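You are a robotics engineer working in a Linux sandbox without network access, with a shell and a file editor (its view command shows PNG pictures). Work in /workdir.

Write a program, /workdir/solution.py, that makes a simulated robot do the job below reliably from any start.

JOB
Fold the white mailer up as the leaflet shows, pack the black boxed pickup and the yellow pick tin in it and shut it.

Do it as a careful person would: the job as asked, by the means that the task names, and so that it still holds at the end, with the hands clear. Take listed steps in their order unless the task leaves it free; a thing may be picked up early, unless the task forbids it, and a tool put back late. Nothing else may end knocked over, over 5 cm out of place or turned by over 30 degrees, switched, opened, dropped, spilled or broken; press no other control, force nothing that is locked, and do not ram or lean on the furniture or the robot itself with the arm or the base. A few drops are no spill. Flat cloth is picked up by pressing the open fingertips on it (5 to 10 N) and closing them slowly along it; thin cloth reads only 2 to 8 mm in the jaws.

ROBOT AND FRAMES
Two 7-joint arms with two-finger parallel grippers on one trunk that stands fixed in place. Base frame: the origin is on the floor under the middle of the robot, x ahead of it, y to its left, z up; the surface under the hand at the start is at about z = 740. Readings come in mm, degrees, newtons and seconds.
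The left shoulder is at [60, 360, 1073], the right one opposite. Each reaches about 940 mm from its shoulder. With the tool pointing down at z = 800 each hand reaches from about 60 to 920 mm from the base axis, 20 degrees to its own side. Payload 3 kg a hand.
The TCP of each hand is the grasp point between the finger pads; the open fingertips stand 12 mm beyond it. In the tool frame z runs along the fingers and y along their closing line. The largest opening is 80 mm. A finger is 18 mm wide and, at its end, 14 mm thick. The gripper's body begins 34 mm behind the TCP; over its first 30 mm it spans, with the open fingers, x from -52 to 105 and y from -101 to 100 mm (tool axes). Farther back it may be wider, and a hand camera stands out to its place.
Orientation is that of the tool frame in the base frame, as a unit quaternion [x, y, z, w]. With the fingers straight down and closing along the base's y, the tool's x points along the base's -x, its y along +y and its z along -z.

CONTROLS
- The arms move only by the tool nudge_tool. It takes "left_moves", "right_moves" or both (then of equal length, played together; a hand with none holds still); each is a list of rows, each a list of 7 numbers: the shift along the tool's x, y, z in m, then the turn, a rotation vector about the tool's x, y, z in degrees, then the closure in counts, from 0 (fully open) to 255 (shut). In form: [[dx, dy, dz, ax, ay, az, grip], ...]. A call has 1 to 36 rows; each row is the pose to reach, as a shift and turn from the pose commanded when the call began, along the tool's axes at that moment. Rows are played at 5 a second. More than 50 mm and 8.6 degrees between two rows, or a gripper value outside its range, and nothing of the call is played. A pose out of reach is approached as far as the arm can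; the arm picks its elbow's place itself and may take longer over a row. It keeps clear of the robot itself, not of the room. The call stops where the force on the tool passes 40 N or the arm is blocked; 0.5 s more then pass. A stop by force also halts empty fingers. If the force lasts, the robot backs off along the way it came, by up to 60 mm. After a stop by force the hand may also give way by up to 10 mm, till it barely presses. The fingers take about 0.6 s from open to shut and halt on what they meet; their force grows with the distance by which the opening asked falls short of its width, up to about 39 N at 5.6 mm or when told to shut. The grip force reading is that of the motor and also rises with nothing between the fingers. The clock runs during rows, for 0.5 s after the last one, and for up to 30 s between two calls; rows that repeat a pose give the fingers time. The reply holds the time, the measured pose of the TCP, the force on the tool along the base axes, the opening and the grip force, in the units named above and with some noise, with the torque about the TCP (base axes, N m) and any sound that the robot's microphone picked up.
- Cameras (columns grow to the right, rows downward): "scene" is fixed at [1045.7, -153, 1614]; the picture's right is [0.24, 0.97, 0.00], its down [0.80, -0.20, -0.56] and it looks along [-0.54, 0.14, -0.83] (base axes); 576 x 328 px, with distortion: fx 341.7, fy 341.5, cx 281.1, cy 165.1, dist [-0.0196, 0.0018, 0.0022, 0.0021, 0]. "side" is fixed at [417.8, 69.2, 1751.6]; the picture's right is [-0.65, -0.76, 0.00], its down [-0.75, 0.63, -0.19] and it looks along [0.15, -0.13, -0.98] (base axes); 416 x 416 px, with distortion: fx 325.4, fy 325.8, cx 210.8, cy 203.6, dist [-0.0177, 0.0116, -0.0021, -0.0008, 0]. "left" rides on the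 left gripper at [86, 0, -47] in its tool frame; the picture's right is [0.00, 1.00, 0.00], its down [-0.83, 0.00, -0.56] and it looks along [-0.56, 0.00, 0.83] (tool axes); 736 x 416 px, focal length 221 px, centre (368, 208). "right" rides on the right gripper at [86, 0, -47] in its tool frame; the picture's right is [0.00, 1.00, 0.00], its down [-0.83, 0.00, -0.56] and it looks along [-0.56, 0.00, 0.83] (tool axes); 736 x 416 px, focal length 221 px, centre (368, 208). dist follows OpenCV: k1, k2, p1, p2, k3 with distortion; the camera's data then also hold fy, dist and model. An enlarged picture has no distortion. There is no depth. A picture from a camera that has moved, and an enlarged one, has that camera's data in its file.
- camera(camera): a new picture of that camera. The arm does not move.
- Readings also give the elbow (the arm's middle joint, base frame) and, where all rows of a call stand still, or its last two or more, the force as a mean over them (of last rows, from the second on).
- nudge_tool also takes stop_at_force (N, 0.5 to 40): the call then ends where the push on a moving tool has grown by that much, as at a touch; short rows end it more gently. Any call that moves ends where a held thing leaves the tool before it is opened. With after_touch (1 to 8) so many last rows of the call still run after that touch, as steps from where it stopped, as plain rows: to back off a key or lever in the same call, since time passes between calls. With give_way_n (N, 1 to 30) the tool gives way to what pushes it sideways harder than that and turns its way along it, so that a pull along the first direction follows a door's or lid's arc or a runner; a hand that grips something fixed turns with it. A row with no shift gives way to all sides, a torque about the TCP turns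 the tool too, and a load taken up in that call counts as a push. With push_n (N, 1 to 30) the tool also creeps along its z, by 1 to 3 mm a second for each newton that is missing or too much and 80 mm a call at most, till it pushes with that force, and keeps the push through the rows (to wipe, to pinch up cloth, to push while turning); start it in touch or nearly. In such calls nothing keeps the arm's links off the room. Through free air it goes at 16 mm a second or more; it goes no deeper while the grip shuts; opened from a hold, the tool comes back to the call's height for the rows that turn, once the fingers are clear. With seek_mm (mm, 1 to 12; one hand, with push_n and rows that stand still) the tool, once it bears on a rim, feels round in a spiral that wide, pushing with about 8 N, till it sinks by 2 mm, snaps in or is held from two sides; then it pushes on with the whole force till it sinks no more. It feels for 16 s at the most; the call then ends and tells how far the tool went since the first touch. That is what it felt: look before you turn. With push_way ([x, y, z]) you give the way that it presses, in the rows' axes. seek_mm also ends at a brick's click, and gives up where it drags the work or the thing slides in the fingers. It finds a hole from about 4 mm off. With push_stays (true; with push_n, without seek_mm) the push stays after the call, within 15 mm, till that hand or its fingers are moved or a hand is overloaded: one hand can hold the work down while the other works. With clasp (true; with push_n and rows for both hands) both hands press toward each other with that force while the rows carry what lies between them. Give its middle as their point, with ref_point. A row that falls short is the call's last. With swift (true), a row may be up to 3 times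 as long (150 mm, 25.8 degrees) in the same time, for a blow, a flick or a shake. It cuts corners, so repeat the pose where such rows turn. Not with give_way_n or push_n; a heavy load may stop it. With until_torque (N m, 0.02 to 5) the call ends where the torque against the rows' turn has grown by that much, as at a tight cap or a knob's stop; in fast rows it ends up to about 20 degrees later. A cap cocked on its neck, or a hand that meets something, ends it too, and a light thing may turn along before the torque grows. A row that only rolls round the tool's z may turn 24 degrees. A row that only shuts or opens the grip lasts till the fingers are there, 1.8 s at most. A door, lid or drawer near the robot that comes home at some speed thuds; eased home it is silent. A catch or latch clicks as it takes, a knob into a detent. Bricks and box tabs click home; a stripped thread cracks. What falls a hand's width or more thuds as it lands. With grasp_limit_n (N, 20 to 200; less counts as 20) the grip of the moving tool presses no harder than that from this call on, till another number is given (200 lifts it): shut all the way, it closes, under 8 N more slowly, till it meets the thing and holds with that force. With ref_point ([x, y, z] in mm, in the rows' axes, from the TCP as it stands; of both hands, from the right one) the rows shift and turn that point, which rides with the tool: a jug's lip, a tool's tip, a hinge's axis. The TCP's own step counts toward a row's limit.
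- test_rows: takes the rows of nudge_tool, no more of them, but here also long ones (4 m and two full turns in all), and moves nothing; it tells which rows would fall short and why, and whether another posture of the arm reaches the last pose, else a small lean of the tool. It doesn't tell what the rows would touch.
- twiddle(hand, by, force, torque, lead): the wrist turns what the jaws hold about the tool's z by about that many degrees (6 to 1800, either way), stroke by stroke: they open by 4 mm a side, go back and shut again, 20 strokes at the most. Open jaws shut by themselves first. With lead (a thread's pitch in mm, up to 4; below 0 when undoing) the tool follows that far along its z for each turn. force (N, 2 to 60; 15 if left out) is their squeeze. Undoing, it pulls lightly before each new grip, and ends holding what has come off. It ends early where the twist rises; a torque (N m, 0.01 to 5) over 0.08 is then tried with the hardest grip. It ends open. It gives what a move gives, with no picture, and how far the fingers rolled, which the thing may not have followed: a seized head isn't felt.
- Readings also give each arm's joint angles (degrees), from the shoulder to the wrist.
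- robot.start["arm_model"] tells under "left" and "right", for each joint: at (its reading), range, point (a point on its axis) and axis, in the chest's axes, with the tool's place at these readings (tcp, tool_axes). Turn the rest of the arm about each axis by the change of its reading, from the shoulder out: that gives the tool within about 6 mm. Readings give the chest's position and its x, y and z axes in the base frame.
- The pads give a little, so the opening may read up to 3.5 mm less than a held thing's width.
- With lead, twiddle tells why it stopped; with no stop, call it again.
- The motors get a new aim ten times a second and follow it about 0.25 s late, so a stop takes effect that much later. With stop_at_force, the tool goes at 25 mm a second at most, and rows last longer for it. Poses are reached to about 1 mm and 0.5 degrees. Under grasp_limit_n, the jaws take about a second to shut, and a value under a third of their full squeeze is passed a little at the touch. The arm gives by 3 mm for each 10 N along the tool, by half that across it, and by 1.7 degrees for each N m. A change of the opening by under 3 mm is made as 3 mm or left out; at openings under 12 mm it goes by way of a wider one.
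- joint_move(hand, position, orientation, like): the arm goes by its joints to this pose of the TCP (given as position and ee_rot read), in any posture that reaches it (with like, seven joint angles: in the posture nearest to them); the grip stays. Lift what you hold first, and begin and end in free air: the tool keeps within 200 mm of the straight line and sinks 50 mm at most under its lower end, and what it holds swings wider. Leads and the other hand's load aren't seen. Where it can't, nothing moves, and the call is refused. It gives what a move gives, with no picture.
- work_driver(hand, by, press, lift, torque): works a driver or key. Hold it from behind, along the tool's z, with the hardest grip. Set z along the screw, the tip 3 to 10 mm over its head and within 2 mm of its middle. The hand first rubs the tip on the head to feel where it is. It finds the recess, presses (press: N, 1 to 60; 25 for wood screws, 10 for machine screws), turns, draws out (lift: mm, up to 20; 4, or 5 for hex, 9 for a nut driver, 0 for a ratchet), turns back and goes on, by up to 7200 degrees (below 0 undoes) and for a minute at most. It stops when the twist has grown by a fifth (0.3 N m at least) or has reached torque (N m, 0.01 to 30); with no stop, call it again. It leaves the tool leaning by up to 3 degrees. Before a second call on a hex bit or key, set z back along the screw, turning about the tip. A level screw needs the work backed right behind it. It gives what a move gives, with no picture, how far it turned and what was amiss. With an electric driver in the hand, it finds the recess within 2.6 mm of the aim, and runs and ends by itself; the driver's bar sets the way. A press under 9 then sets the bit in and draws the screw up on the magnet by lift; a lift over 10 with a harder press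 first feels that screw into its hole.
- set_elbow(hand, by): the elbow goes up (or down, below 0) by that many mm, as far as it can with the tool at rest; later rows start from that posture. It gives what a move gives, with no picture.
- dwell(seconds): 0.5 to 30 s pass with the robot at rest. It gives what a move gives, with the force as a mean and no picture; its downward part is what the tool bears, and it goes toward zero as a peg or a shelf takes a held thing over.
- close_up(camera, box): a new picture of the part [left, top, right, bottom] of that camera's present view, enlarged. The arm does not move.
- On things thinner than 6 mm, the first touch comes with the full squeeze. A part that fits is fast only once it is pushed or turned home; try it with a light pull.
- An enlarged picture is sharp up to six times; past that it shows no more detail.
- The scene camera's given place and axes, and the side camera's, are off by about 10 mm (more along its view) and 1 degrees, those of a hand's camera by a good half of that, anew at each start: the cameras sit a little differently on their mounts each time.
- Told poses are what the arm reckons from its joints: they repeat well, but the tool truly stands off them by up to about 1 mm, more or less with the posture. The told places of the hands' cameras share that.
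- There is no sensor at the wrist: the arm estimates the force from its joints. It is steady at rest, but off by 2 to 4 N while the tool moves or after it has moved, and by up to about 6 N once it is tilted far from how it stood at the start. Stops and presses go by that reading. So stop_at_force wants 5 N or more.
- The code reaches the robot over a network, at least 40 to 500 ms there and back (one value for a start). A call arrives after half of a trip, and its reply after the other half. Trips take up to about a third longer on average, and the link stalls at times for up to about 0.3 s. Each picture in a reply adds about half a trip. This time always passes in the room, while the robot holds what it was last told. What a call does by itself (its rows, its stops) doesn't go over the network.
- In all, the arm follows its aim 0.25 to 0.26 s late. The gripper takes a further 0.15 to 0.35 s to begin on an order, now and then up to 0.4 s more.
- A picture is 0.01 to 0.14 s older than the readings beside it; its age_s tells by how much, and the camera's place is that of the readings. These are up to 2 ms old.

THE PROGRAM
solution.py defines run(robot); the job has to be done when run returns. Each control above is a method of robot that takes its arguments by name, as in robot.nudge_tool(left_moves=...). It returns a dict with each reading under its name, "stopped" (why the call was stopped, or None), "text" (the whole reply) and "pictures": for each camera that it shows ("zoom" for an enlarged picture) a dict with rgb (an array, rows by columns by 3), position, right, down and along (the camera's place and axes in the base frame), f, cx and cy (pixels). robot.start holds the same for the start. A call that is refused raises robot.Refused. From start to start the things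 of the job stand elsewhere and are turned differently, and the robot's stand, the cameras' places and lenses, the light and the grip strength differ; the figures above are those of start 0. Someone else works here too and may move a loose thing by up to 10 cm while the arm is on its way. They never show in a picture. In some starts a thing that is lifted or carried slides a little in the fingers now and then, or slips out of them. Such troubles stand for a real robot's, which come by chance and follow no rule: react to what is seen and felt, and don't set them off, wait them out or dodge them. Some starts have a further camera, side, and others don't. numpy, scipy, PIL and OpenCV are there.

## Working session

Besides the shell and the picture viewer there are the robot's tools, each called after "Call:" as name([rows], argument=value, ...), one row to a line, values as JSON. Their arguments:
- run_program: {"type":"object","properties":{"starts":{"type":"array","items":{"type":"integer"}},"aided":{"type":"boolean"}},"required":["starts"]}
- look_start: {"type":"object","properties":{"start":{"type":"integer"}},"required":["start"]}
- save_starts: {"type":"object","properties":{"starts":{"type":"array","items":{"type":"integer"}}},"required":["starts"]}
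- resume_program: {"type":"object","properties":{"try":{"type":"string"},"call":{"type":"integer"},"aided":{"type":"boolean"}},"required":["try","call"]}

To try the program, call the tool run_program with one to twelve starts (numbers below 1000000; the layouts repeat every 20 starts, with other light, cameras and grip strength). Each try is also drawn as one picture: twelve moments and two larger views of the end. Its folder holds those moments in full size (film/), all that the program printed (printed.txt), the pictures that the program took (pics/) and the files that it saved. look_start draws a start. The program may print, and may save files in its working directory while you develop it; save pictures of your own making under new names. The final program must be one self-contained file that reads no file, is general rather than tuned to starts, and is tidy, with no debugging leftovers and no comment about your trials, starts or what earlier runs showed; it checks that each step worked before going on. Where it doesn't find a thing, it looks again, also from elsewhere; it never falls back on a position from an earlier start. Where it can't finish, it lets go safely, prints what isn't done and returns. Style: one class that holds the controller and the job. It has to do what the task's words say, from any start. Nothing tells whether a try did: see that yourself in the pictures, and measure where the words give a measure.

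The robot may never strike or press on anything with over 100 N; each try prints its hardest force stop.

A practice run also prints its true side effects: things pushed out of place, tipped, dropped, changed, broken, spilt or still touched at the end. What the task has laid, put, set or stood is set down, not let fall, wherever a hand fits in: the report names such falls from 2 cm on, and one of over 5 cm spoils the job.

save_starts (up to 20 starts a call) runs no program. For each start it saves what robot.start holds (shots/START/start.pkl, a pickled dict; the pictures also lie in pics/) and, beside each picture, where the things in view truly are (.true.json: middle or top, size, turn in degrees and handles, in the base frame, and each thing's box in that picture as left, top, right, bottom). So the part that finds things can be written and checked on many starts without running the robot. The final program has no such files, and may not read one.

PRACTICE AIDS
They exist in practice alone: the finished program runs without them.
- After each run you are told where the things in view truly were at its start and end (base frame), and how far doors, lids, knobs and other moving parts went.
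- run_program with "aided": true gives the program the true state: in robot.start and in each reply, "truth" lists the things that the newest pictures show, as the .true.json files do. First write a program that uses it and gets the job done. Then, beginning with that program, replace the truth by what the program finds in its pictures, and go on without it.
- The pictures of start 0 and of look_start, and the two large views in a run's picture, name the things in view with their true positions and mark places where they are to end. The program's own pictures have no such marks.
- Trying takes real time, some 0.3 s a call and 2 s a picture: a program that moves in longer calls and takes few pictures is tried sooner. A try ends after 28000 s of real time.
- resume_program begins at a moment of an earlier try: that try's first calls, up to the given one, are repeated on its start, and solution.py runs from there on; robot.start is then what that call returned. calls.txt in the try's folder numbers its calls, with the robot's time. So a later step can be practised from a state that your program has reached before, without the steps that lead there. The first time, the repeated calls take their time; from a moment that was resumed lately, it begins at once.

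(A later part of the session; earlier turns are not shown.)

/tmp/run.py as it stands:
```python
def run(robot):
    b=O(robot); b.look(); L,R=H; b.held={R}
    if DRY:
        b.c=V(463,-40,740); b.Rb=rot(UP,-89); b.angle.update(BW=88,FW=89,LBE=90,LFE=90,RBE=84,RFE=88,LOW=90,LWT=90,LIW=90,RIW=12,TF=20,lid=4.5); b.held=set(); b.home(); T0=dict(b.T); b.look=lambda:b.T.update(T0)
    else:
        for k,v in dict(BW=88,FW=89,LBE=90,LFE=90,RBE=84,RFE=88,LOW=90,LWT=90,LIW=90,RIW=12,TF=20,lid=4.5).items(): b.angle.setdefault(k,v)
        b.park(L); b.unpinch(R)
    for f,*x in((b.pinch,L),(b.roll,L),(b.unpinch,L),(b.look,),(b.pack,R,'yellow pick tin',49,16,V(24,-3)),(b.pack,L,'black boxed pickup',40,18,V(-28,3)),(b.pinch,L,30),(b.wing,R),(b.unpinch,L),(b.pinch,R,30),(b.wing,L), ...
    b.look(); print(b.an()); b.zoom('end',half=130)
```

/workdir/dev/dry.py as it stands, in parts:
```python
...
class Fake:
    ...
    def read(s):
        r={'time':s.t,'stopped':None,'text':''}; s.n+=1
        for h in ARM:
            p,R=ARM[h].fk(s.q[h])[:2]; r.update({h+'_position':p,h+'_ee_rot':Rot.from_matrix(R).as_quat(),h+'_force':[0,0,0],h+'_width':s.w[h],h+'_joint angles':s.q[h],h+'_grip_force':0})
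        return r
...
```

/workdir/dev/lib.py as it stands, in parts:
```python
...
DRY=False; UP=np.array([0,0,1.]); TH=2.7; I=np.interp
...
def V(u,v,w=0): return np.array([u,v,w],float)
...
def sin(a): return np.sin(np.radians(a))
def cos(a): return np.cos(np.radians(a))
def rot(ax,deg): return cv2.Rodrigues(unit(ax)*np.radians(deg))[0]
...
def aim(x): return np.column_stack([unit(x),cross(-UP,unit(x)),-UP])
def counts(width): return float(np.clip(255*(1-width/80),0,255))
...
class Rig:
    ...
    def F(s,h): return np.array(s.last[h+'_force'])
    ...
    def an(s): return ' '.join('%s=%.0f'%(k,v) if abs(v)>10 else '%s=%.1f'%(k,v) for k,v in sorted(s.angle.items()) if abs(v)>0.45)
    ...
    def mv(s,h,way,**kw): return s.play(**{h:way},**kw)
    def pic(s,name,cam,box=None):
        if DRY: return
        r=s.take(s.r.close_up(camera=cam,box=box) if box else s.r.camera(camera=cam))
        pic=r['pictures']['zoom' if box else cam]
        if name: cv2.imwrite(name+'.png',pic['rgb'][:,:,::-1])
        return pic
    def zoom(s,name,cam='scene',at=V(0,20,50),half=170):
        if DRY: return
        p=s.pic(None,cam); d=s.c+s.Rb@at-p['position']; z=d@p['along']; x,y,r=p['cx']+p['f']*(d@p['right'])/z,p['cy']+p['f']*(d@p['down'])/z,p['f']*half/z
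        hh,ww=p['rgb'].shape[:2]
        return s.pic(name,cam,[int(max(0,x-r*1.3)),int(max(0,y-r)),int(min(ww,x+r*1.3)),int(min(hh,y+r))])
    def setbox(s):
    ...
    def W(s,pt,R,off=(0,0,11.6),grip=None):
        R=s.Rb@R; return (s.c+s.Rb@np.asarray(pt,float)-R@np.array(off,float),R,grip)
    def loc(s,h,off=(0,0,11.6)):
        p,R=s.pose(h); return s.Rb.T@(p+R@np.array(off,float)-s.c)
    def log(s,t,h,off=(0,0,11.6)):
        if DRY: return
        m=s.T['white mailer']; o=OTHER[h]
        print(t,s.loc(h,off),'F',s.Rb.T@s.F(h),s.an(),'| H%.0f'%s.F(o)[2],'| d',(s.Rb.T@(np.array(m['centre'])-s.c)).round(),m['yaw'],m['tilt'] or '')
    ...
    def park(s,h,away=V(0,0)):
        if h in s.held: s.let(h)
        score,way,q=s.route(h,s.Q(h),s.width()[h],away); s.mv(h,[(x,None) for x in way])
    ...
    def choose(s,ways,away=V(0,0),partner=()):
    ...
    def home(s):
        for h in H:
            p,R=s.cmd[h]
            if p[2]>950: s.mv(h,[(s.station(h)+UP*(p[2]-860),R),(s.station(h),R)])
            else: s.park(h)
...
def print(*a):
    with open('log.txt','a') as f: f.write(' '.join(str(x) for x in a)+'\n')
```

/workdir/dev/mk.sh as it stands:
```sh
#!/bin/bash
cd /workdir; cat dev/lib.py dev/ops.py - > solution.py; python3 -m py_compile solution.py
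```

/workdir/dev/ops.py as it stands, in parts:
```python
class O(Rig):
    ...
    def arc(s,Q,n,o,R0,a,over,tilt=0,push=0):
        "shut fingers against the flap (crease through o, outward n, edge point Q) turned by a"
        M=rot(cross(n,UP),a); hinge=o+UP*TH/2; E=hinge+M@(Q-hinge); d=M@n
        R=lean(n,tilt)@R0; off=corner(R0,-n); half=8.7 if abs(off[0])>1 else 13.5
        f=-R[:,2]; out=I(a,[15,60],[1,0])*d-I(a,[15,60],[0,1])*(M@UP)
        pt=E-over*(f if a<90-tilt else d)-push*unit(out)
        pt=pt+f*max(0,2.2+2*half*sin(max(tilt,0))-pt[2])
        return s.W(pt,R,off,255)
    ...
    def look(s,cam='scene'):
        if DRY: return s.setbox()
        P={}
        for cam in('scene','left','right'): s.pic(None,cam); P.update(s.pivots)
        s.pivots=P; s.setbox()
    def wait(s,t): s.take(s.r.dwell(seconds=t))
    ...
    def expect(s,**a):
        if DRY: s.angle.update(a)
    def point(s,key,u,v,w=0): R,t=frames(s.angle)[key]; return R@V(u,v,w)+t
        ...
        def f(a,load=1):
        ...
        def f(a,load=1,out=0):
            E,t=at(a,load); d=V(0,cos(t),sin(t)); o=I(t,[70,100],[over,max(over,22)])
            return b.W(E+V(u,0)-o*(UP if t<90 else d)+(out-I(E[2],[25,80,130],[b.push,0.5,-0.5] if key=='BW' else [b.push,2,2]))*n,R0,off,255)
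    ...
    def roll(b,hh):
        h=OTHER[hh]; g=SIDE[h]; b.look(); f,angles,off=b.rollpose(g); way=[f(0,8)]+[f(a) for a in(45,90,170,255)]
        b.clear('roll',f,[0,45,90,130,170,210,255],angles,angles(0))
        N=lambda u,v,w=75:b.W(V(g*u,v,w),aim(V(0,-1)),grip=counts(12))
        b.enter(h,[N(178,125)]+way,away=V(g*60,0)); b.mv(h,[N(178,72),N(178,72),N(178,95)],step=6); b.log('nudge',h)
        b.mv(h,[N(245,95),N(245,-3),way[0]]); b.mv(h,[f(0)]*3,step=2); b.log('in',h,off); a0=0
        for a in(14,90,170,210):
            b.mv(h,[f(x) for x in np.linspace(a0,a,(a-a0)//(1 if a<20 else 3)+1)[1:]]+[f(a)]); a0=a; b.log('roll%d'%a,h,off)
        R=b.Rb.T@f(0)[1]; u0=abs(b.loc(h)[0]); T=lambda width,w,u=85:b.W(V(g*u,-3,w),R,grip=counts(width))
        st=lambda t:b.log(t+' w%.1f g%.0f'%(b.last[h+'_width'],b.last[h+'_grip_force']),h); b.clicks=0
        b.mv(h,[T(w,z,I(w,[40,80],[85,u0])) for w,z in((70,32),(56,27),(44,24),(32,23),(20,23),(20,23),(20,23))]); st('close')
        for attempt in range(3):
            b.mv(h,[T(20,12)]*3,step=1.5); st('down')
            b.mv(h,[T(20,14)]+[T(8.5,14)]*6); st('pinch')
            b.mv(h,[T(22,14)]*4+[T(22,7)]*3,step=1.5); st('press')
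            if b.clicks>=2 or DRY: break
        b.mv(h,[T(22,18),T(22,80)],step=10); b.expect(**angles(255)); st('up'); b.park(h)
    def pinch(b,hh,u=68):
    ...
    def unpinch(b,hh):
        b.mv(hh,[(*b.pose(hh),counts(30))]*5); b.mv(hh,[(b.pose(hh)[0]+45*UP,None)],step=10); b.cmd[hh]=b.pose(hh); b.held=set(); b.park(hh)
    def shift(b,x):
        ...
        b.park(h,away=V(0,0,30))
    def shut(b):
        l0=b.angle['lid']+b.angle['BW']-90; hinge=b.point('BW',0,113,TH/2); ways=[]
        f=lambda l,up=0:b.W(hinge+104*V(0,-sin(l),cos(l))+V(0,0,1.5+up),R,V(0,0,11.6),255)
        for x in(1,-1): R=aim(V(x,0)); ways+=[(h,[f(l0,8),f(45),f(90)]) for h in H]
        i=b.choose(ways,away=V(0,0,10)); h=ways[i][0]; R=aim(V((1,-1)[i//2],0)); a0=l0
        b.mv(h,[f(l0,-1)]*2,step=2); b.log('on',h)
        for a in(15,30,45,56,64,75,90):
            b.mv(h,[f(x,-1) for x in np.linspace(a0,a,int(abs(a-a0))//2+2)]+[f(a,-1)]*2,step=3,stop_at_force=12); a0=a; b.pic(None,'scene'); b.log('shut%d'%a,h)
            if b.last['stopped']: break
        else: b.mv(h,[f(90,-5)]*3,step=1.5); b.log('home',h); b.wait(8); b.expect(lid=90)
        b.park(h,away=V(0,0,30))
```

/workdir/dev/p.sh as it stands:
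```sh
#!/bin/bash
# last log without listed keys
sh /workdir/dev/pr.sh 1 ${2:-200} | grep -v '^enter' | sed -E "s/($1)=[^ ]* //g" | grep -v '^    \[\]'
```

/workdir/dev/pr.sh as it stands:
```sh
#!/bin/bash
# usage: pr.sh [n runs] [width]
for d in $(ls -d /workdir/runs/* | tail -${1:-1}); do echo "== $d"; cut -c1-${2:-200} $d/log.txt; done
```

```bash
cd /workdir && sh dev/p.sh 'L[FB]E|LOW|LWT|LIW|R[FB]E' 230
```

```text
== /workdir/runs/082_start6
# pinch ['left'] 741.9
pinch 2.7 [-67.7 -55.2  35.8] F [-1.7 -4.  10.4] BW=88 FW=90 LLW=1.4 RIW=13 RWT=-1.4 TF=20 lid=4.1 | H-1 | d [-1. -1.  1.] -89.0 
# roll ['left'] 755.4
nudge [177.6  94.3  74.9] F [-0.8 -1.5 -0.9] BW=88 FW=90 LLW=1.4 RIW=13 RWT=-1.4 TF=20 lid=4.1 | H9 | d [ 1. -0.  2.] -89.0 
in [182.9  -2.6   2.6] F [7.4 0.1 0.3] BW=88 FW=90 LLW=1.4 RIW=14 RWT=-0.9 TF=20 lid=4.1 | H10 | d [-0. -0.  2.] -89.0 
roll14 [166.4  -3.1  43.9] F [ 1.  -0.9 -0.4] BW=88 FW=90 LLW=1.4 RIW=32 ROW=8.6 RWT=7.9 TF=20 lid=4.1 | H9 | d [-0. -0.  2.] -89.0 
roll90 [ 69.5  -3.  100.4] F [0.8 0.8 1.2] BW=88 FW=90 LLW=1.4 RIW=53 ROW=70 RWT=13 TF=20 lid=4.1 | H10 | d [-0. -0.  2.] -89.0 
roll170 [42.4 -2.8 61.2] F [ 0.4 -0.8  3.4] BW=88 FW=90 LLW=1.4 RIW=87 ROW=90 RWT=11 TF=20 lid=4.1 | H11 | d [-0. -0.  2.] -89.0 
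roll210 [47.1 -2.8 35.7] F [-0.4 -1.6  1.5] BW=88 FW=90 LLW=1.4 RIW=122 ROW=88 RWT=10 TF=20 lid=4.0 | H10 | d [-0. -0.  1.] -89.0 
left-tool stopped in row 7 (right hand):
close w19.8 g1 [84.6 -3.1 23.4] F [-3.1 -1.8  3. ] BW=88 FW=90 LLW=1.4 RIW=132 ROW=90 RWT=30 TF=19 lid=2.5 | H11 | d [ 3. -0.  1.] -90.0 
down w20.1 g2 [84.  -2.3 18.6] F [-1.6 -2.7 17. ] BW=88 FW=90 LLW=1.4 RIW=130 ROW=90 RWT=33 TF=19 lid=2.5 | H11 | d [ 3. -0.  1.] -90.0 
pinch w10.5 g14 [88.  -1.9 17.4] F [ 6.3 -1.4 10.4] BW=88 FW=90 LLW=1.4 RIW=124 ROW=90 RWT=53 TF=19 lid=2.5 | H10 | d [ 2. -0.  1.] -89.0 
press w21.6 g0 [84.2 -1.3 15. ] F [ 2.8 -2.  21.7] BW=88 FW=90 LLW=1.4 RIW=88 ROW=90 RWT=78 TF=19 lid=2.6 | H9 | d [ 2. -0.  1.] -89.0 
down w19.2 g1 [84.  -1.4 15.3] F [-0.9  1.   7.6] BW=88 FW=90 LLW=1.4 RIW=91 ROW=90 RWT=77 TF=19 lid=2.6 | H10 | d [ 2. -0.  1.] -89.0 
pinch w9.3 g5 [87.7 -1.5 16.1] F [ 4.9 -0.2  5.9] BW=88 FW=90 LLW=1.4 RIW=112 ROW=90 RWT=68 TF=19 lid=2.5 | H10 | d [ 1. -0.  1.] -89.0 
press w22.5 g0 [85.1 -2.  15.2] F [ 4.3 -3.8 22.2] BW=88 FW=90 LLW=1.4 RIW=92 ROW=90 RWT=76 TF=19 lid=2.5 | H10 | d [ 1. -0.  1.] -89.0 
down w20.1 g2 [84.1 -1.9 15.4] F [-1.8  0.1  7.3] BW=88 FW=90 LLW=1.4 RIW=94 ROW=90 RWT=75 TF=19 lid=2.5 | H10 | d [ 1. -0.  1.] -89.0 
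pinch w9.3 g5 [87.4 -2.  16.2] F [ 4.9 -1.5  5.3] BW=88 FW=90 LLW=1.4 RIW=112 ROW=90 RWT=68 TF=19 lid=2.5 | H10 | d [ 1. -0.  1.] -89.0 
press w22.5 g0 [84.6 -1.8 15.1] F [ 4.1 -4.5 22.6] BW=88 FW=90 LLW=1.4 RIW=93 ROW=90 RWT=76 TF=19 lid=2.5 | H10 | d [ 1. -0.  1.] -89.0 
up w22.5 g0 [85.3 -3.5 79.5] F [-1.3 -0.7 -0.8] BW=88 FW=90 LLW=1.4 RIW=75 ROW=52 RWT=43 TF=19 lid=2.5 | H12 | d [ 1. -0.  2.] -89.0 
# unpinch ['left'] 823.3
# look [] 830.2
# pack ['right', 'yellow pick tin', 49, 16, array([24., -3.,  0.])] 830.2
grip 47.4 17.3
put [24.5 -2.7 21.6] F [0.1 0.1 1. ] BW=88 FW=90 LLW=1.4 RIW=75 ROW=48 RWT=43 TF=19 lid=2.6 | H-1 | d [ 0. -0.  1.] -89.0 
[21.2 -2.4 11. ] -99.0 BW=88 FW=90 LLW=1.4 RIW=75 ROW=45 RWT=43 TF=19 lid=2.6
# pack ['left', 'black boxed pickup', 40, 18, array([-28.,   3.,   0.])] 857.0
grip 39.0 20.0
put [-27.8  -5.1  21.9] F [ 3.  -0.  -2.3] BW=88 FW=90 LLW=1.4 RIW=75 ROW=45 RWT=43 TF=19 lid=2.6 | H-1 | d [ 0. -0.  1.] -89.0 
[-27.9   3.3  12. ] 1.0 BW=88 FW=90 LLW=1.4 RIW=75 ROW=45 RWT=43 TF=19 lid=2.6
# pinch ['left', 30] 885.6
pinch 2.7 [-30.  -55.1  36. ] F [-0.6 -4.4 10.9] BW=88 FW=90 LLW=1.4 RIW=75 ROW=45 RWT=43 TF=19 lid=2.8 | H-0 | d [ 0. -1.  1.] -89.0 
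# wing ['right'] 899.6
in [115.6  78.9 116.2] F [ 0.3 -0.   0.4] BW=88 FW=90 LLW=1.4 RIW=75 ROW=45 RWT=43 TF=19 lid=2.8 | H9 | d [ 0. -1.  1.] -89.0 
wing20 [117.6  46.9 114.8] F [-1.6  4.  -0.2] BW=90 FW=90 LLW=1.4 RIW=75 RLW=18 ROW=45 RWT=43 TF=19 lid=7.2 | H10 | d [ 1. -1.  2.] -90.0 
wing50 [111.1  27.7 112.7] F [ 2.   3.8 -1.3] BW=90 FW=90 LLW=1.4 RIW=78 RLW=46 ROW=45 RWT=43 TF=18 lid=7.9 | H10 | d [ 1. -1.  2.] -90.0 
wing90 [ 82.8  13.6 114.8] F [ 2.3  1.1 -0.2] BW=90 FW=90 LLW=1.4 RIW=78 RLW=91 ROW=45 RWT=43 TF=18 lid=5.0 | H9 | d [ 1. -0.  2.] -89.0 
wing140 [ 52.5  19.5 117.4] F [ 2.5 -0.1 -0.4] BW=90 FW=90 LLW=1.4 RIW=75 RLW=148 ROW=45 RWT=43 TF=18 lid=2.8 | H10 | d [ 0. -0.  1.] -89.0 
back [100.7  18.1 112.9] F [0.5 0.5 0. ] BW=89 FW=90 LLW=1.4 RIW=75 RLW=90 ROW=45 RWT=43 TF=18 lid=2.4 | H10 | d [ 0. -0.  2.] -89.0 
# unpinch ['left'] 932.0
# pinch ['right', 30] 939.1
pinch 2.7 [ 30.1 -55.2  35.8] F [ 1.6 -3.5  9.7] BW=89 FW=90 LLW=1.4 RIW=75 RLW=89 ROW=42 RWT=43 TF=18 lid=2.9 | H-0 | d [ 5. -1.  1.] -89.0 
# wing ['left'] 955.3
in [-116.1   78.3  116.3] F [-1.3 -1.   1.1] BW=89 FW=90 LLW=1.3 RIW=75 RLW=89 ROW=42 RWT=42 TF=18 lid=2.9 | H7 | d [ 5. -1.  1.] -89.0 
wing20 [-118.1   46.9  115.2] F [1.  1.8 0.8] BW=90 FW=90 LLW=16 RIW=78 RLW=89 ROW=41 RWT=43 TF=18 lid=7.2 | H9 | d [ 5. -1.  2.] -89.0 
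wing50 [-111.    27.9  113. ] F [-1.7  2.1  0.9] BW=90 FW=90 LLW=41 RIW=78 RLW=88 ROW=41 RWT=43 TF=18 lid=6.9 | H10 | d [ 5. -1.  2.] -88.0 1
wing90 [-81.8  13.7 114.2] F [-2.5 -1.4  1.5] BW=90 FW=91 LLW=84 RIW=77 RLW=87 ROW=41 RWT=43 TF=18 lid=4.3 | H10 | d [ 5. -1.  2.] -89.0 1
wing140 [-52.8  19.1 117.7] F [-3.5 -1.1  1. ] BW=90 FW=90 LLW=142 RIW=76 RLW=87 ROW=41 RWT=43 TF=18 lid=3.4 | H11 | d [ 6. -0.  1.] -89.0 
back [-101.2   17.4  112.7] F [ 0.5 -2.1  1.2] BW=90 FW=90 LLW=84 RIW=75 RLW=87 ROW=41 RWT=43 TF=18 lid=2.2 | H10 | d [ 6. -0.  1.] -89.0 
# unpinch ['right'] 985.3
ROUTE right 8 [ 30.4 -54.   85.2]
# look [] 992.5
# tuck [] 992.5
tuck35 w80 g0 [ -0.2  53.1 204.6] F [-1.1 -0.7  4. ] BW=89 FW=88 LLW=84 RIW=78 RLW=76 ROW=39 RWT=43 TF=30 lid=9.7 | H-0 | d [0. 0. 1.] -89.0 
tuck60 w80 g0 [ -0.2  38.3 185.8] F [-1.1 -2.6  3.9] BW=89 FW=88 LLW=84 RIW=78 RLW=76 ROW=39 RWT=43 TF=57 lid=9.5 | H-0 | d [0. 0. 1.] -89.0 
tuck90 w66 g1 [ -0.3  28.1 159.2] F [-1.7 -1.3  3.7] BW=89 FW=88 LLW=84 RIW=78 RLW=76 ROW=39 RWT=43 TF=89 lid=8.6 | H-1 | d [0. 0. 1.] -89.0 
tuck120 w45 g1 [ -0.1  31.1 140.3] F [-0.6 -2.1  2.8] BW=89 FW=88 LLW=84 RIW=77 RLW=76 ROW=39 RWT=43 TF=115 lid=7.1 | H-1 | d [0. 5. 1.] -89.0 
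tuck145 w26 g1 [ -0.4  40.7 130.6] F [-0.2 -2.2  3.7] BW=89 FW=88 LLW=84 RIW=77 RLW=76 ROW=39 RWT=43 TF=143 lid=7.0 | H-1 | d [0. 4. 1.] -89.0 
tuck168 w14 g2 [ -0.2  48.5 125.8] F [-0.  -2.   3.6] BW=90 FW=88 LLW=84 RIW=76 RLW=76 ROW=40 RWT=43 TF=163 lid=3.6 | H-1 | d [0. 3. 1.] -89.0 
pinch w7 g28 [ -0.2  48.6 125.5] F [-0.7 -1.1  0.7] BW=90 FW=88 LLW=84 RIW=77 RLW=76 ROW=40 RWT=43 TF=172 lid=5.0 | H-1 | d [0. 2. 1.] -89.0 
back [  0.3  29.3 162.3] F [ 0.1 -0.7 -1.1] BW=90 FW=88 LLW=84 RIW=76 RLW=76 ROW=40 RWT=43 TF=104 lid=4.3 | H-1 | d [1. 4. 1.] -89.0 
# look [] 1040.6
# shut [] 1040.6
on [  0.2  47.6 164.7] F [-0.5 -1.   0.6] BW=90 FW=88 LLW=84 RIW=76 RLW=76 ROW=40 RWT=43 TF=104 lid=4.3 | H2 | d [ 0. -0.  1.] -89.0 
shut15 [ -0.1  27.9 162.2] F [ 0.6 -0.6  2.7] BW=90 FW=88 LLW=84 RIW=80 RLW=76 ROW=39 RWT=43 TF=104 lid=12 | H2 | d [ 0. -0.  1.] -89.0 
shut30 [ -0.5  10.6 159.8] F [-0.3 -2.3  6.6] BW=91 FW=88 LLW=84 RIW=87 RLW=74 ROW=39 RWT=43 TF=104 lid=17 | H1 | d [-1. -6.  1.] -89.0 
shut45 [ -0.6  10.2 160.4] F [-0.2 -1.   3.4] BW=91 FW=88 LLW=84 RIW=86 RLW=73 ROW=39 RWT=43 TF=104 lid=16 | H2 | d [-1. -8.  1.] -89.0 
shut56 [ -0.7   5.8 160. ] F [ 1.4 -2.2  8.9] BW=91 FW=88 LLW=84 RIW=86 RLW=72 ROW=39 RWT=43 TF=104 lid=16 | H1 | d [  0. -11.   1.] -89.0 
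shut64 [ -0.4   2.8 159.9] F [ 0.3 -1.4  5.4] BW=91 FW=88 LLW=84 RIW=85 RLW=72 ROW=39 RWT=43 TF=105 lid=17 | H1 | d [  0. -14.   1.] -89.0 
shut75 [ -0.4   2.3 159.9] F [-0.  -2.2  6.8] BW=91 FW=88 LLW=84 RIW=85 RLW=72 ROW=39 RWT=43 TF=105 lid=16 | H1 | d [  0. -15.   1.] -89.0 
shut90 [ -0.1   1.2 159.9] F [ 0.7 -1.2  6.7] BW=91 FW=88 LLW=84 RIW=85 RLW=72 ROW=39 RWT=43 TF=105 lid=16 | H1 | d [  0. -16.   1.] -90.0 
STOP stopped in row 11 (right hand): the force on the tool passed its limit at 44 N (the readings are from after th
```

```bash
cd /workdir
python3 - <<'EOF'
s=open('dev/ops.py').read()
a=s.index("        for attempt in range(3):\n            b.mv(h,[T(20,12)]"); e=s.index("        b.mv(h,[T(22,18),T(22,80)]")
s=s[:a]+'''        z=lambda:b.loc(h)[2]*(not DRY)+22*DRY
        b.mv(h,[T(8.5,21)]*6); st('pinch')
        for attempt in range(3):
            b.mv(h,[T(8.5,z()-3)]+[T(20,z()-3)]*4+[T(20,z()-8)]*2,step=1.5); st('down')
            b.mv(h,[T(20,z()-4)]+[T(8.5,z()-4)]*6+[T(8.5,z()-8)]*3,step=1.5); st('pinch')
            b.mv(h,[T(8.5,z()-6)]+[T(22,z()-6)]*4+[T(22,z()-10)]*3,step=1.5); st('press')
            if b.clicks>=2 or DRY: break
'''+s[e:]
s=s.replace("b.held=set(); b.park(hh)","b.held=set(); b.park(hh,away=V(0,-70))")
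open('dev/ops.py','w').write(s)
EOF
sh dev/mk.sh < /tmp/run.py; Q=clear N=99 python3 dev/dry.py 6 | grep -v clear
```

```text
6 t=291 calls=104 
   POSTURE [-11.  20.  45. 144. -34.  25. -27.] [-20.  24.  53. 143. -43.  29. -21.] 
   BW=88 FW=89 LBE=90 LFE=90 LIW=90 LLW=84 LOW=90 LWT=90 RBE=84 RFE=88 RIW=90 RLW=84 ROW=90 RWT=90 TF=103 lid=90 6
```

Call:
resume_program(try="081_start6", call=321, aided=true)

```text
start 6: the program crashed; ended at 806 s after 34 calls; force stops 1, the hardest at 40 N; side effects: mailer front is still touched; mailer right side is still touched; mailer right inner is still touched; picture: runs/083_start6/film.png
truly, at the start (base frame, mm): white mailer middle [446.0, -60.0, 741.0], turned -70.0 degrees; black boxed pickup middle [505.0, 352.0, 749.0], turned -18.0 degrees; white mailer inside top [450.0, -59.0, 743.0], turned -70.0 degrees; yellow pick tin middle [467.0, -352.0, 748.0], turned -100.0 degrees; white mailer right inner wall middle [510.0, -232.0, 741.0], turned to 0.0 degrees (shut 90.0, open 0.0); white mailer right wall top middle [498.0, -202.0, 741.0], turned to 0.0 degrees (shut 90.0, open 0.0); white mailer left lid wing middle [568.0, 89.0, 741.0], turned to 0.0 degrees (shut 90.0, open 0.0); white mailer right outer wall middle [487.0, -171.0, 741.0], turned to -0.0 degrees (shut 90.0, open 0.0); white mailer right back ear middle [561.0, -134.0, 741.0], turned to 0.0 degrees (shut 90.0, open 0.0); white mailer left back ear middle [486.0, 70.0, 741.0], turned to 0.0 degrees (shut 90.0, open 0.0); white mailer right front ear middle [407.0, -191.0, 741.0], turned to -0.0 degrees (shut 90.0, open 0.0); white mailer lid middle [602.0, -3.0, 741.0], turned to -0.0 degrees (shut 90.0, open 0.0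); white mailer tuck flap middle [675.0, 24.0, 741.0], turned to -0.0 degrees (shut 90.0, open 0.0); white mailer right lid wing middle [636.0, -96.0, 741.0], turned to 0.0 degrees (shut 90.0, open 0.0); white mailer back wall middle [525.0, -31.0, 741.0], turned to -0.0 degrees (shut 90.0, open 0.0); white mailer left outer wall middle [406.0, 50.0, 741.0], turned to -0.0 degrees (shut 90.0, open 0.0)
truly, at the end (base frame, mm): white mailer middle [458.0, -41.0, 742.0], turned -88.0 degrees; black boxed pickup middle [505.0, 352.0, 749.0], turned -18.0 degrees; yellow pick tin middle [467.0, -352.0, 748.0], turned -100.0 degrees; white mailer right outer wall middle [461.0, -129.0, 771.0], turned to 89.2 degrees (shut 90.0, open 0.0); white mailer right inner wall middle [461.0, -118.0, 775.0], turned to 104.1 degrees (shut 90.0, open 0.0); white mailer right front ear middle [431.0, -127.0, 770.0], turned to 89.4 degrees (shut 90.0, open 0.0); white mailer right wall top middle [461.0, -127.0, 802.0], turned to 64.7 degrees (shut 90.0, open 0.0); white mailer right back ear middle [492.0, -125.0, 770.0], turned to 89.4 degrees (shut 90.0, open 0.0); white mailer left inner wall middle [455.0, 41.0, 772.0], turned to 90.6 degrees (shut 90.0, open 0.0); white mailer left wall top middle [455.0, 44.0, 801.0], turned to 88.7 degrees (shut 90.0, open 0.0); white mailer left outer wall middle [455.0, 48.0, 771.0], turned to 89.5 degrees (shut 90.0, open 0.0); white mailer front wall middle [404.0, -43.0, 771.0], turned to 90.0 degrees (shut 90.0, open 0.0); white mailer left back ear middle [486.0, 45.0, 770.0], turned to 89.5 degrees (shut 90.0, open 0.0); white mailer right lid wing middle [516.0, -137.0, 853.0], turned to 0.1 degrees (shut 90.0, open 0.0); white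 mailer back wall middle [513.0, -39.0, 771.0], turned to 88.2 degrees (shut 90.0, open 0.0); white mailer lid middle [513.0, -39.0, 853.0], turned to 2.6 degrees (shut 90.0, open 0.0)
truly, parts that move: white mailer right inner wall turns from 90 (shut) to 0 (open) degrees: 0 at the start, 0 to 130.7 on the way, 104.1 at the end; white mailer right wall top turns from 90 (shut) to 0 (open) degrees: 0 at the start, -1.4 to 74.3 on the way, 64.7 at the end; white mailer left lid wing turns from 90 (shut) to 0 (open) degrees: 0 at the start, 0 to 1.4 on the way, 1.4 at the end; white mailer right outer wall turns from 90 (shut) to 0 (open) degrees: -0 at the start, -0 to 90.5 on the way, 89.2 at the end; white mailer right back ear turns from 90 (shut) to 0 (open) degrees: 0 at the start, 0 to 90.2 on the way, 89.4 at the end; white mailer left back ear turns from 90 (shut) to 0 (open) degrees: 0 at the start, 0 to 89.5 on the way, 89.5 at the end; white mailer right front ear turns from 90 (shut) to 0 (open) degrees: -0 at the start, -0 to 90.2 on the way, 89.4 at the end; white mailer lid turns from 90 (shut) to 0 (open) degrees: -0 at the start, -0 to 4.5 on the way, 2.6 at the end
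Traceback (most recent call last):
  File "solution.py", line 599, in run
    for f,*x in((b.pinch,L),(b.roll,L),(b.unpinch,L),(b.look,),(b.pack,R,'yellow pick tin',49,16,V(24,-3)),(b.pack,L,'black boxed pickup',40,18,V(-28,3)),(b.pinch,L,30),(b.wing,R),(b.unpinch,L),(b.pinch,R,30),(b.wing,L),(b.unpinch,R),(b.look,),(b.tuck,),(b.look,),(b.shut,)): print('#',f.__name__,x,b.last['time']); f(*x)
                                                                                                                                                                                                                                                                                                                            ~^^^^
  File "solution.py", line 528, in roll
    b.mv(h,[T(8.5,z()-3)]+[T(20,z()-3)]*4+[T(20,z()-8)]*2,step=1.5); st('down')
    ~~~~^^^^^^^^^^^^^^^^^^^^^^^^^^^^^^^^^^^^^^^^^^^^^^^^^^^^^^^^^^^
  File "solution.py", line 223, in mv
    def mv(s,h,way,**kw): return s.play(**{h:way},**kw)
                                 ~~~~~~^^^^^^^^^^^^^^^^
  File "solution.py", line 219, in play
    if not kw.get('stop_at_force') and not s.soft: raise RuntimeError('stop')
                                                   ^^^^^^^^^^^^^^^^^^^^^^^^^^
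RuntimeError: stop
```

```bash
cd /workdir && sh dev/p.sh 'L[FB]E|LOW|LWT|LIW|R[FB]E' 230 | grep -v '^wing[259]\|^tuck[3691]\|^roll[19]\|^#\|^in \|^put\|^grip\|^nudge\|^pinch 2'
```

```text
== /workdir/runs/083_start6
ROUTE left 3 [-85.5  -2.1  92.1]
pinch 3.0 [-67.7 -54.3  36.2] F [-2.7 -1.6 12.2] BW=88 FW=90 LLW=1.4 RIW=13 RWT=-1.4 TF=20 lid=3.9 | H-0 | d [-1.  0.  2.] -88.0 
roll210 [47.1 -2.9 35.4] F [-0.5 -1.5  1. ] BW=88 FW=90 LLW=1.4 RIW=123 ROW=87 RWT=10 TF=20 lid=3.6 | H9 | d [ 0. -1.  2.] -88.0 
left-tool stopped in row 7 (right hand):
close w20.4 g1 [84.4 -2.9 22.9] F [-1.3 -0.1  2.2] BW=88 FW=90 LLW=1.4 RIW=131 ROW=90 RWT=32 TF=19 lid=2.4 | H9 | d [ 2. -1.  1.] -88.0 
pinch w10.5 g16 [87.3 -2.6 22.3] F [5.2 0.1 4.4] BW=88 FW=90 LLW=1.4 RIW=124 ROW=90 RWT=52 TF=19 lid=2.4 | H10 | d [ 1. -1.  1.] -88.0 
down w20.1 g0 [84.4 -3.1 17.8] F [-0.9 -3.1  9.5] BW=88 FW=90 LLW=1.4 RIW=118 ROW=90 RWT=49 TF=19 lid=2.4 | H10 | d [ 1. -1.  1.] -88.0 
pinch w9.3 g13 [87.4 -2.5 17.1] F [ 8.  -7.3 20.7] BW=89 FW=90 LLW=1.4 RIW=120 ROW=90 RWT=59 TF=19 lid=2.5 | H9 | d [ 1. -1.  1.] -88.0 
press w22.2 g0 [85.5 -2.4 15.3] F [ 3.2 -5.8 22.9] BW=89 FW=90 LLW=1.4 RIW=96 ROW=90 RWT=74 TF=19 lid=2.5 | H9 | d [ 1. -1.  1.] -88.0 
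STOP stopped in row 5 (right hand): the force on the tool passed its limit at 40 N (the readings are from after the
```

```bash
cd /workdir && tail -4 runs/083_start6/calls.txt
cat > /tmp/run2.py <<'EOF'
def run(robot):
    b=O(robot); b.look(); L,R=H; b.held={L}; h=R; g=1
    for k,v in dict(BW=88,FW=89,LBE=90,LFE=90,RBE=90,RFE=90,LOW=90,LWT=90,LIW=90,RIW=90,ROW=90,RWT=70,TF=20,lid=4.5).items(): b.angle.setdefault(k,v)
    Q=aim(V(0,-1)); T=lambda width,w,u=85:b.W(V(g*u,-3,w),Q,grip=counts(width)); b.soft=True
    st=lambda t:b.log(t+' w%.1f g%.0f'%(b.last[h+'_width'],b.last[h+'_grip_force']),h); z=lambda:b.loc(h)[2]
    for attempt in range(4):
        b.mv(h,[T(20,z()-4)]+[T(8.5,z()-4)]*6,step=1.5); st('pinch')
        b.mv(h,[T(8.5,z()-8)]*3,step=1.5); st('down')
        b.mv(h,[T(8.5,z()-3)]*2+[T(22,z()-3)]*4+[T(22,z()-9)]*3,step=1.5); st('press')
        if b.clicks>=2: break
    else: return
    b.mv(h,[T(22,z()-9)]*3,step=1.5); st('press'); b.soft=False
    b.mv(h,[T(22,18),T(22,80)],step=10); b.park(h)
    for f,*x in((b.unpinch,L),(b.look,),(b.pack,R,'yellow pick tin',49,16,V(24,-3)),(b.pack,L,'black boxed pickup',40,18,V(-28,3)),(b.pinch,L,30),(b.wing,R),(b.unpinch,L),(b.pinch,R,30),(b.wing,L),(b.unpinch,R),(b.look,),(b.tuck,),(b.look,),(b.shut,)): print('#',f.__name__,x,b.last['time']); f(*x)
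    b.look(); print(b.an()); b.zoom('end',half=130)
EOF
sed -i 's/if b.last\[.stopped.\]: break/if b.stops>n0 or b.last["stopped"] or b.F(h)[2]>9: break/; s/b.mv(h,\[f(l0,-1)\]\*2,step=2); b.log(.on.,h)/n0=b.stops; &/' dev/ops.py; sh dev/mk.sh < /tmp/run2.py; grep -n 'n0' dev/ops.py | tail -2 | cut -c1-150
```

```text
352 797.8 s nudge_tool
353 801.3 s nudge_tool
354 804.3 s nudge_tool
355 806.0 s nudge_tool
266:        n0=b.stops; b.mv(h,[f(l0,-1)]*2,step=2); b.log('on',h)
269:            if b.stops>n0 or b.last["stopped"] or b.F(h)[2]>9: break
```

Call:
resume_program(try="083_start6", call=354, aided=true)

```text
start 6: the program ran to its end; ended at 1071 s after 116 calls; force stops 1, the hardest at 46 N; side effects: none; picture: runs/084_start6/film.png
truly, at the start (base frame, mm): white mailer middle [446.0, -60.0, 741.0], turned -70.0 degrees; black boxed pickup middle [505.0, 352.0, 749.0], turned -18.0 degrees; white mailer inside top [450.0, -59.0, 743.0], turned -70.0 degrees; yellow pick tin middle [467.0, -352.0, 748.0], turned -100.0 degrees; white mailer right inner wall middle [510.0, -232.0, 741.0], turned to 0.0 degrees (shut 90.0, open 0.0); white mailer right wall top middle [498.0, -202.0, 741.0], turned to 0.0 degrees (shut 90.0, open 0.0); white mailer left lid wing middle [568.0, 89.0, 741.0], turned to 0.0 degrees (shut 90.0, open 0.0); white mailer right outer wall middle [487.0, -171.0, 741.0], turned to -0.0 degrees (shut 90.0, open 0.0); white mailer right back ear middle [561.0, -134.0, 741.0], turned to 0.0 degrees (shut 90.0, open 0.0); white mailer left back ear middle [486.0, 70.0, 741.0], turned to 0.0 degrees (shut 90.0, open 0.0); white mailer right front ear middle [407.0, -191.0, 741.0], turned to -0.0 degrees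 (shut 90.0, open 0.0); white mailer lid middle [602.0, -3.0, 741.0], turned to -0.0 degrees (shut 90.0, open 0.0); white mailer tuck flap middle [675.0, 24.0, 741.0], turned to -0.0 degrees (shut 90.0, open 0.0); white mailer right lid wing middle [636.0, -96.0, 741.0], turned to 0.0 degrees (shut 90.0, open 0.0); white mailer back wall middle [525.0, -31.0, 741.0], turned to -0.0 degrees (shut 90.0, open 0.0); white mailer left outer wall middle [406.0, 50.0, 741.0], turned to -0.0 degrees (shut 90.0, open 0.0)
truly, at the end (base frame, mm): white mailer middle [517.0, -124.0, 741.0], turned -65.0 degrees; black boxed pickup middle [494.0, -84.0, 752.0], turned 21.0 degrees; yellow pick tin middle [511.0, -139.0, 751.0], turned -75.0 degrees; white mailer right lid wing middle [557.0, -191.0, 835.0], turned to 86.8 degrees (shut 90.0, open 0.0); white mailer right wall top middle [552.0, -201.0, 801.0], turned to 87.1 degrees (shut 90.0, open 0.0); white mailer right outer wall middle [554.0, -204.0, 771.0], turned to 89.5 degrees (shut 90.0, open 0.0); white mailer right inner wall middle [551.0, -198.0, 772.0], turned to 92.2 degrees (shut 90.0, open 0.0); white mailer right front ear middle [524.0, -214.0, 770.0], turned to 89.5 degrees (shut 90.0, open 0.0); white mailer tuck flap middle [501.0, -131.0, 872.0], turned to 104.1 degrees (shut 90.0, open 0.0); white mailer lid middle [542.0, -112.0, 846.0], turned to 31.4 degrees (shut 90.0, open 0.0); white mailer front wall middle [467.0, -146.0, 771.0], turned to 89.4 degrees (shut 90.0, open 0.0); white mailer back wall middle [566.0, -101.0, 771.0], turned to 89.4 degrees (shut 90.0, open 0.0); white mailer left lid wing middle [492.0, -48.0, 835.0], turned to 84.7 degrees (shut 90.0, open 0.0); white mailer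 left wall top middle [481.0, -46.0, 801.0], turned to 88.5 degrees (shut 90.0, open 0.0); white mailer left inner wall middle [483.0, -50.0, 772.0], turned to 90.8 degrees (shut 90.0, open 0.0); white mailer left front ear middle [454.0, -59.0, 770.0], turned to 89.5 degrees (shut 90.0, open 0.0)
truly, parts that move: white mailer right inner wall turns from 90 (shut) to 0 (open) degrees: 0 at the start, 0 to 130.7 on the way, 92.2 at the end; white mailer right wall top turns from 90 (shut) to 0 (open) degrees: 0 at the start, -1.4 to 88.6 on the way, 87.1 at the end; white mailer left lid wing turns from 90 (shut) to 0 (open) degrees: 0 at the start, 0 to 144.3 on the way, 84.7 at the end; white mailer right outer wall turns from 90 (shut) to 0 (open) degrees: -0 at the start, -0 to 90.5 on the way, 89.5 at the end; white mailer right back ear turns from 90 (shut) to 0 (open) degrees: 0 at the start, 0 to 90.2 on the way, 90.1 at the end; white mailer left back ear turns from 90 (shut) to 0 (open) degrees: 0 at the start, 0 to 89.5 on the way, 89.5 at the end; white mailer right front ear turns from 90 (shut) to 0 (open) degrees: -0 at the start, -0 to 90.2 on the way, 89.5 at the end; white mailer lid turns from 90 (shut) to 0 (open) degrees: -0 at the start, -0 to 59.8 on the way, 31.4 at the end
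```

```bash
cd /workdir && sh dev/p.sh 'L[FB]E|LOW|LWT|LIW|R[FB]E' 230 | grep -v '^wing[259]\|^tuck[3691]\|^roll[19]\|^#\|^in \|^put\|^grip\|^nudge\|^pinch 2'
```

```text
== /workdir/runs/084_start6
pinch w15.3 g25 [83.5 -1.5 15.5] F [ 2.6 -3.8 31.9] BW=89 FW=90 RIW=100 ROW=90 RWT=72 TF=19 lid=2.5 | H11 | d [ 0. -0.  1.] -88.0 
down w9.3 g4 [85.7 -0.9 16.1] F [2.9 1.2 1.9] BW=89 FW=90 RIW=111 ROW=90 RWT=69 TF=19 lid=2.6 | H2 | d [-2.  0.  2.] -88.0 
SOUND heard: click, click
press w22.5 g0 [83.5 -1.3 13.9] F [ 3.  -0.1 19.8] BW=89 FW=90 RIW=92 ROW=90 RWT=88 TF=19 lid=2.6 | H1 | d [-2.  0.  1.] -88.0 
press w22.5 g0 [83.4 -1.3 13.9] F [ 4.8 -2.  27.8] BW=89 FW=90 RIW=92 ROW=90 RWT=89 TF=19 lid=2.6 | H0 | d [-2.  0.  1.] -88.0 
[21.9 -4.4 11. ] -98.0 BW=89 FW=90 RIW=92 ROW=90 RWT=87 TF=18 lid=2.5
[-27.9   2.6  12. ] 1.0 BW=89 FW=90 RIW=92 ROW=90 RWT=87 TF=18 lid=2.5
wing140 [ 52.6  19.8 117.6] F [ 2.   0.2 -0.4] BW=90 FW=90 RIW=92 RLW=148 ROW=90 RWT=87 TF=18 lid=2.8 | H9 | d [0. 0. 1.] -88.0 
back [100.1  17.8 112.8] F [-1.2  0.2 -0.1] BW=90 FW=90 RIW=92 RLW=87 ROW=90 RWT=87 TF=18 lid=2.5 | H10 | d [0. 0. 2.] -88.0 
wing140 [-52.8  19.  117.2] F [-2.4 -2.1  1.4] BW=90 FW=90 LLW=144 RIW=92 RLW=87 ROW=90 RWT=87 TF=18 lid=3.1 | H11 | d [ 4. -0.  1.] -89.0 
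back [-100.9   17.7  112.8] F [ 1.  -1.6  2.3] BW=90 FW=90 LLW=84 RIW=92 RLW=87 ROW=90 RWT=87 TF=18 lid=2.6 | H8 | d [ 4. -0.  1.] -89.0 
pinch w7 g25 [  0.3  47.8 125.4] F [-0.2 -1.4 -0.3] BW=90 FW=90 LLW=84 RIW=92 RLW=87 ROW=90 RWT=87 TF=172 lid=4.3 | H0 | d [0. 2. 1.] -89.0 
back [  0.3  27.5 162. ] F [ 0.2 -0.5 -0.6] BW=90 FW=90 LLW=84 RIW=92 RLW=87 ROW=90 RWT=87 TF=104 lid=4.7 | H-0 | d [1. 5. 1.] -89.0 
on [ -0.1  45.7 164.5] F [-0.9 -0.5  0.2] BW=90 FW=90 LLW=84 RIW=92 RLW=87 ROW=90 RWT=87 TF=104 lid=4.6 | H2 | d [0. 0. 1.] -89.0 
shut15 [  0.2  27.6 162.5] F [-0.5 -0.4  2.2] BW=91 FW=90 LLW=84 RIW=92 RLW=87 ROW=90 RWT=87 TF=104 lid=12 | H2 | d [0. 0. 1.] -89.0 
shut30 [ -0.3   1.4 152.5] F [-0.2 -1.3  6.3] BW=91 FW=90 LLW=84 RIW=92 RLW=87 ROW=90 RWT=87 TF=104 lid=26 | H2 | d [0. 0. 1.] -89.0 
shut45 [ -0.7 -20.4 136.2] F [-0.1 -3.9  4.6] BW=91 FW=90 LLW=88 RIW=92 RLW=88 ROW=90 RWT=87 TF=104 lid=42 | H2 | d [-1.  1.  1.] -89.0 
shut56 [ -0.2 -32.4 119.6] F [ 0.9 -0.   2.7] BW=91 FW=90 LLW=88 RIW=92 RLW=88 ROW=90 RWT=87 TF=104 lid=54 | H2 | d [-1.  4.  1.] -88.0 
shut64 [ -0.1 -37.9 110.3] F [ 1.3  1.4 11.1] BW=91 FW=88 LLW=88 RIW=92 RLW=88 ROW=90 RWT=87 TF=102 lid=60 | H2 | d [-1.  4.  2.] -88.0 
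BW=89 FW=89 LLW=85 RIW=92 RLW=87 ROW=90 RWT=87 TF=104 lid=31
```

```bash
cd /workdir
grep -n joint_move runs/084_start6/calls.txt | tail -1; python3 - <<'EOF'
s=open('dev/ops.py').read()
a=s.index("    def shut(b):")
s=s[:a]+'''    def shut(b):
        l0=b.angle['lid']+b.angle['BW']-90; t0=b.angle['TF']; hinge=b.point('BW',0,113,TH/2); ways=[]
        def f(l,up=0):
            d=V(0,-sin(l),cos(l)); C=hinge+104*d; pad=hinge+I(l,[25,52,70,90],[104,56,56,70])*d+1.35*V(0,cos(l),sin(l))+V(0,I(l,[25,33],[-6,0]),up)
            s=l+I(l,[40,54,64,72],[t0-12,119,119,85]); h=max(C[2]-pad[2],0); front=C[1]-(h*sin(s)+1.35)/max(-cos(s),.3)-I(l,[35,45,68,76],[25,0,0,25]); width=min(80,pad[1]-front)
            return b.W(pad,R,V(0,sg*width/2,11.6),counts(width))
        for x in(1,-1): R=aim(V(x,0)); sg=np.sign(R[1,1]); ways+=[(h,[f(l0,8),f(45),f(90)]) for h in H]
        i=b.choose(ways,away=V(0,0,10)); h=ways[i][0]; R=aim(V((1,-1)[i//2],0)); sg=np.sign(R[1,1]); a0=l0
        b.mv(h,[f(l0,-1)]*2,step=2); b.log('on',h)
        for a in(25,45,54,60,66,75,85,90):
            b.mv(h,[f(x,-1) for x in np.linspace(a0,a,int(abs(a-a0))+2)]+[f(a,-1)]*2,step=3); a0=a; b.pic(None,'scene'); b.log('shut%d w%.0f'%(a,b.last[h+'_width']),h)
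            if b.F(h)[2]>16 and a<90: b.mv(h,[f(x,-1) for x in np.linspace(a,20,30)]+[f(10,20)],step=4); return
        b.wait(10); b.mv(h,[f(90,10)]*3,step=2); b.log('eased',h)
        T=lambda w,v:b.W(V(0,v,w),R,V(0,sg*40,11.6),0)
        for w in(72,58,54): b.mv(h,[T(w,-44)]*3,step=2); b.log('home',h)
        b.wait(8); b.mv(h,[T(75,-44),T(75,-44),T(150,-30)],step=5); b.expect(lid=90); b.log('off',h)
        b.park(h,away=V(0,0,30))
'''
open('dev/ops.py','w').write(s)
EOF
cat > /tmp/run3.py <<'EOF'
def run(robot):
    b=O(robot); b.look(); L,R=H
    A=dict(BW=89,FW=89,LBE=90,LFE=90,RBE=90,RFE=90,LOW=90,LWT=90,LIW=90,RIW=90,ROW=90,RWT=90,TF=104,lid=4.5,LLW=85,RLW=85)
    if DRY: b.c=V(463,-40,740); b.Rb=rot(UP,-89); b.angle.update(A); b.home()
    for k,v in A.items(): b.angle.setdefault(k,v)
    b.setbox(); b.shut(); b.wait(20)
    b.look(); print(b.an()); b.zoom('end',half=130)
EOF
sh dev/mk.sh < /tmp/run3.py; N=99 python3 dev/dry.py 6
```

```text
452:452 1041.5 s joint_move
6 t=63 calls=23 
   enter 1 right mark 43 slack 36 sw 15 
   BW=89 FW=89 LBE=90 LFE=90 LIW=90 LLW=85 LOW=90 LWT=90 RBE=90 RFE=90 RIW=90 RLW=85 ROW=90 RWT=90 TF=104 lid=90 2
```

Call:
resume_program(try="084_start6", call=451, aided=true)

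```text
start 6: the program ran to its end; ended at 1093 s after 20 calls; force stops 1, the hardest at 46 N; side effects: none; picture: runs/085_start6/film.png
truly, at the start (base frame, mm): white mailer middle [446.0, -60.0, 741.0], turned -70.0 degrees; black boxed pickup middle [505.0, 352.0, 749.0], turned -18.0 degrees; white mailer inside top [450.0, -59.0, 743.0], turned -70.0 degrees; yellow pick tin middle [467.0, -352.0, 748.0], turned -100.0 degrees; white mailer right inner wall middle [510.0, -232.0, 741.0], turned to 0.0 degrees (shut 90.0, open 0.0); white mailer right wall top middle [498.0, -202.0, 741.0], turned to 0.0 degrees (shut 90.0, open 0.0); white mailer left lid wing middle [568.0, 89.0, 741.0], turned to 0.0 degrees (shut 90.0, open 0.0); white mailer right outer wall middle [487.0, -171.0, 741.0], turned to -0.0 degrees (shut 90.0, open 0.0); white mailer right back ear middle [561.0, -134.0, 741.0], turned to 0.0 degrees (shut 90.0, open 0.0); white mailer left back ear middle [486.0, 70.0, 741.0], turned to 0.0 degrees (shut 90.0, open 0.0); white mailer right front ear middle [407.0, -191.0, 741.0], turned to -0.0 degrees (shut 90.0, open 0.0); white mailer lid middle [602.0, -3.0, 741.0], turned to -0.0 degrees (shut 90.0, open 0.0); white mailer tuck flap middle [675.0, 24.0, 741.0], turned to -0.0 degrees (shut 90.0, open 0.0); white mailer right lid wing middle [636.0, -96.0, 741.0], turned to 0.0 degrees (shut 90.0, open 0.0); white mailer back wall middle [525.0, -31.0, 741.0], turned to -0.0 degrees (shut 90.0, open 0.0); white mailer left outer wall middle [406.0, 50.0, 741.0], turned to -0.0 degrees (shut 90.0, open 0.0)
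truly, at the end (base frame, mm): white mailer middle [515.0, -41.0, 741.0], turned -85.0 degrees; black boxed pickup middle [512.0, -12.0, 752.0], turned 5.0 degrees; white mailer inside top [519.0, -41.0, 743.0], turned -85.0 degrees; yellow pick tin middle [504.0, -65.0, 751.0], turned -97.0 degrees; white mailer tuck flap middle [486.0, -44.0, 862.0], turned to 100.1 degrees (shut 90.0, open 0.0); white mailer lid middle [536.0, -39.0, 841.0], turned to 38.9 degrees (shut 90.0, open 0.0); white mailer right lid wing middle [526.0, -118.0, 828.0], turned to 87.2 degrees (shut 90.0, open 0.0); white mailer left lid wing middle [512.0, 37.0, 828.0], turned to 87.0 degrees (shut 90.0, open 0.0); white mailer right wall top middle [523.0, -126.0, 801.0], turned to 87.2 degrees (shut 90.0, open 0.0); white mailer left wall top middle [508.0, 44.0, 801.0], turned to 88.5 degrees (shut 90.0, open 0.0); white mailer front wall middle [461.0, -46.0, 771.0], turned to 89.2 degrees (shut 90.0, open 0.0); white mailer back wall middle [569.0, -36.0, 771.0], turned to 90.4 degrees (shut 90.0, open 0.0); white mailer right inner wall middle [523.0, -122.0, 772.0], turned to 92.1 degrees (shut 90.0, open 0.0); white mailer left inner wall middle [508.0, 40.0, 772.0], turned to 90.8 degrees (shut 90.0, open 0.0); white mailer right front ear middle [493.0, -128.0, 770.0], turned to 89.5 degrees (shut 90.0, open 0.0); white mailer right outer wall middle [523.0, -129.0, 771.0], turned to 89.5 degrees (shut 90.0, open 0.0)
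truly, parts that move: white mailer right inner wall turns from 90 (shut) to 0 (open) degrees: 0 at the start, 0 to 111.2 on the way, 92.1 at the end; white mailer right wall top turns from 90 (shut) to 0 (open) degrees: 0 at the start, 0 to 88.6 on the way, 87.2 at the end; white mailer left lid wing turns from 90 (shut) to 0 (open) degrees: 0 at the start, 0 to 144 on the way, 87 at the end; white mailer right outer wall turns from 90 (shut) to 0 (open) degrees: -0 at the start, -0 to 90.5 on the way, 89.5 at the end; white mailer right back ear turns from 90 (shut) to 0 (open) degrees: 0 at the start, 0 to 90.1 on the way, 89.5 at the end; white mailer left back ear turns from 90 (shut) to 0 (open) degrees: 0 at the start, 0 to 89.5 on the way, 89.5 at the end; white mailer right front ear turns from 90 (shut) to 0 (open) degrees: -0 at the start, -0 to 90.1 on the way, 89.5 at the end; white mailer lid turns from 90 (shut) to 0 (open) degrees: -0 at the start, -0 to 70.1 on the way, 38.9 at the end
```

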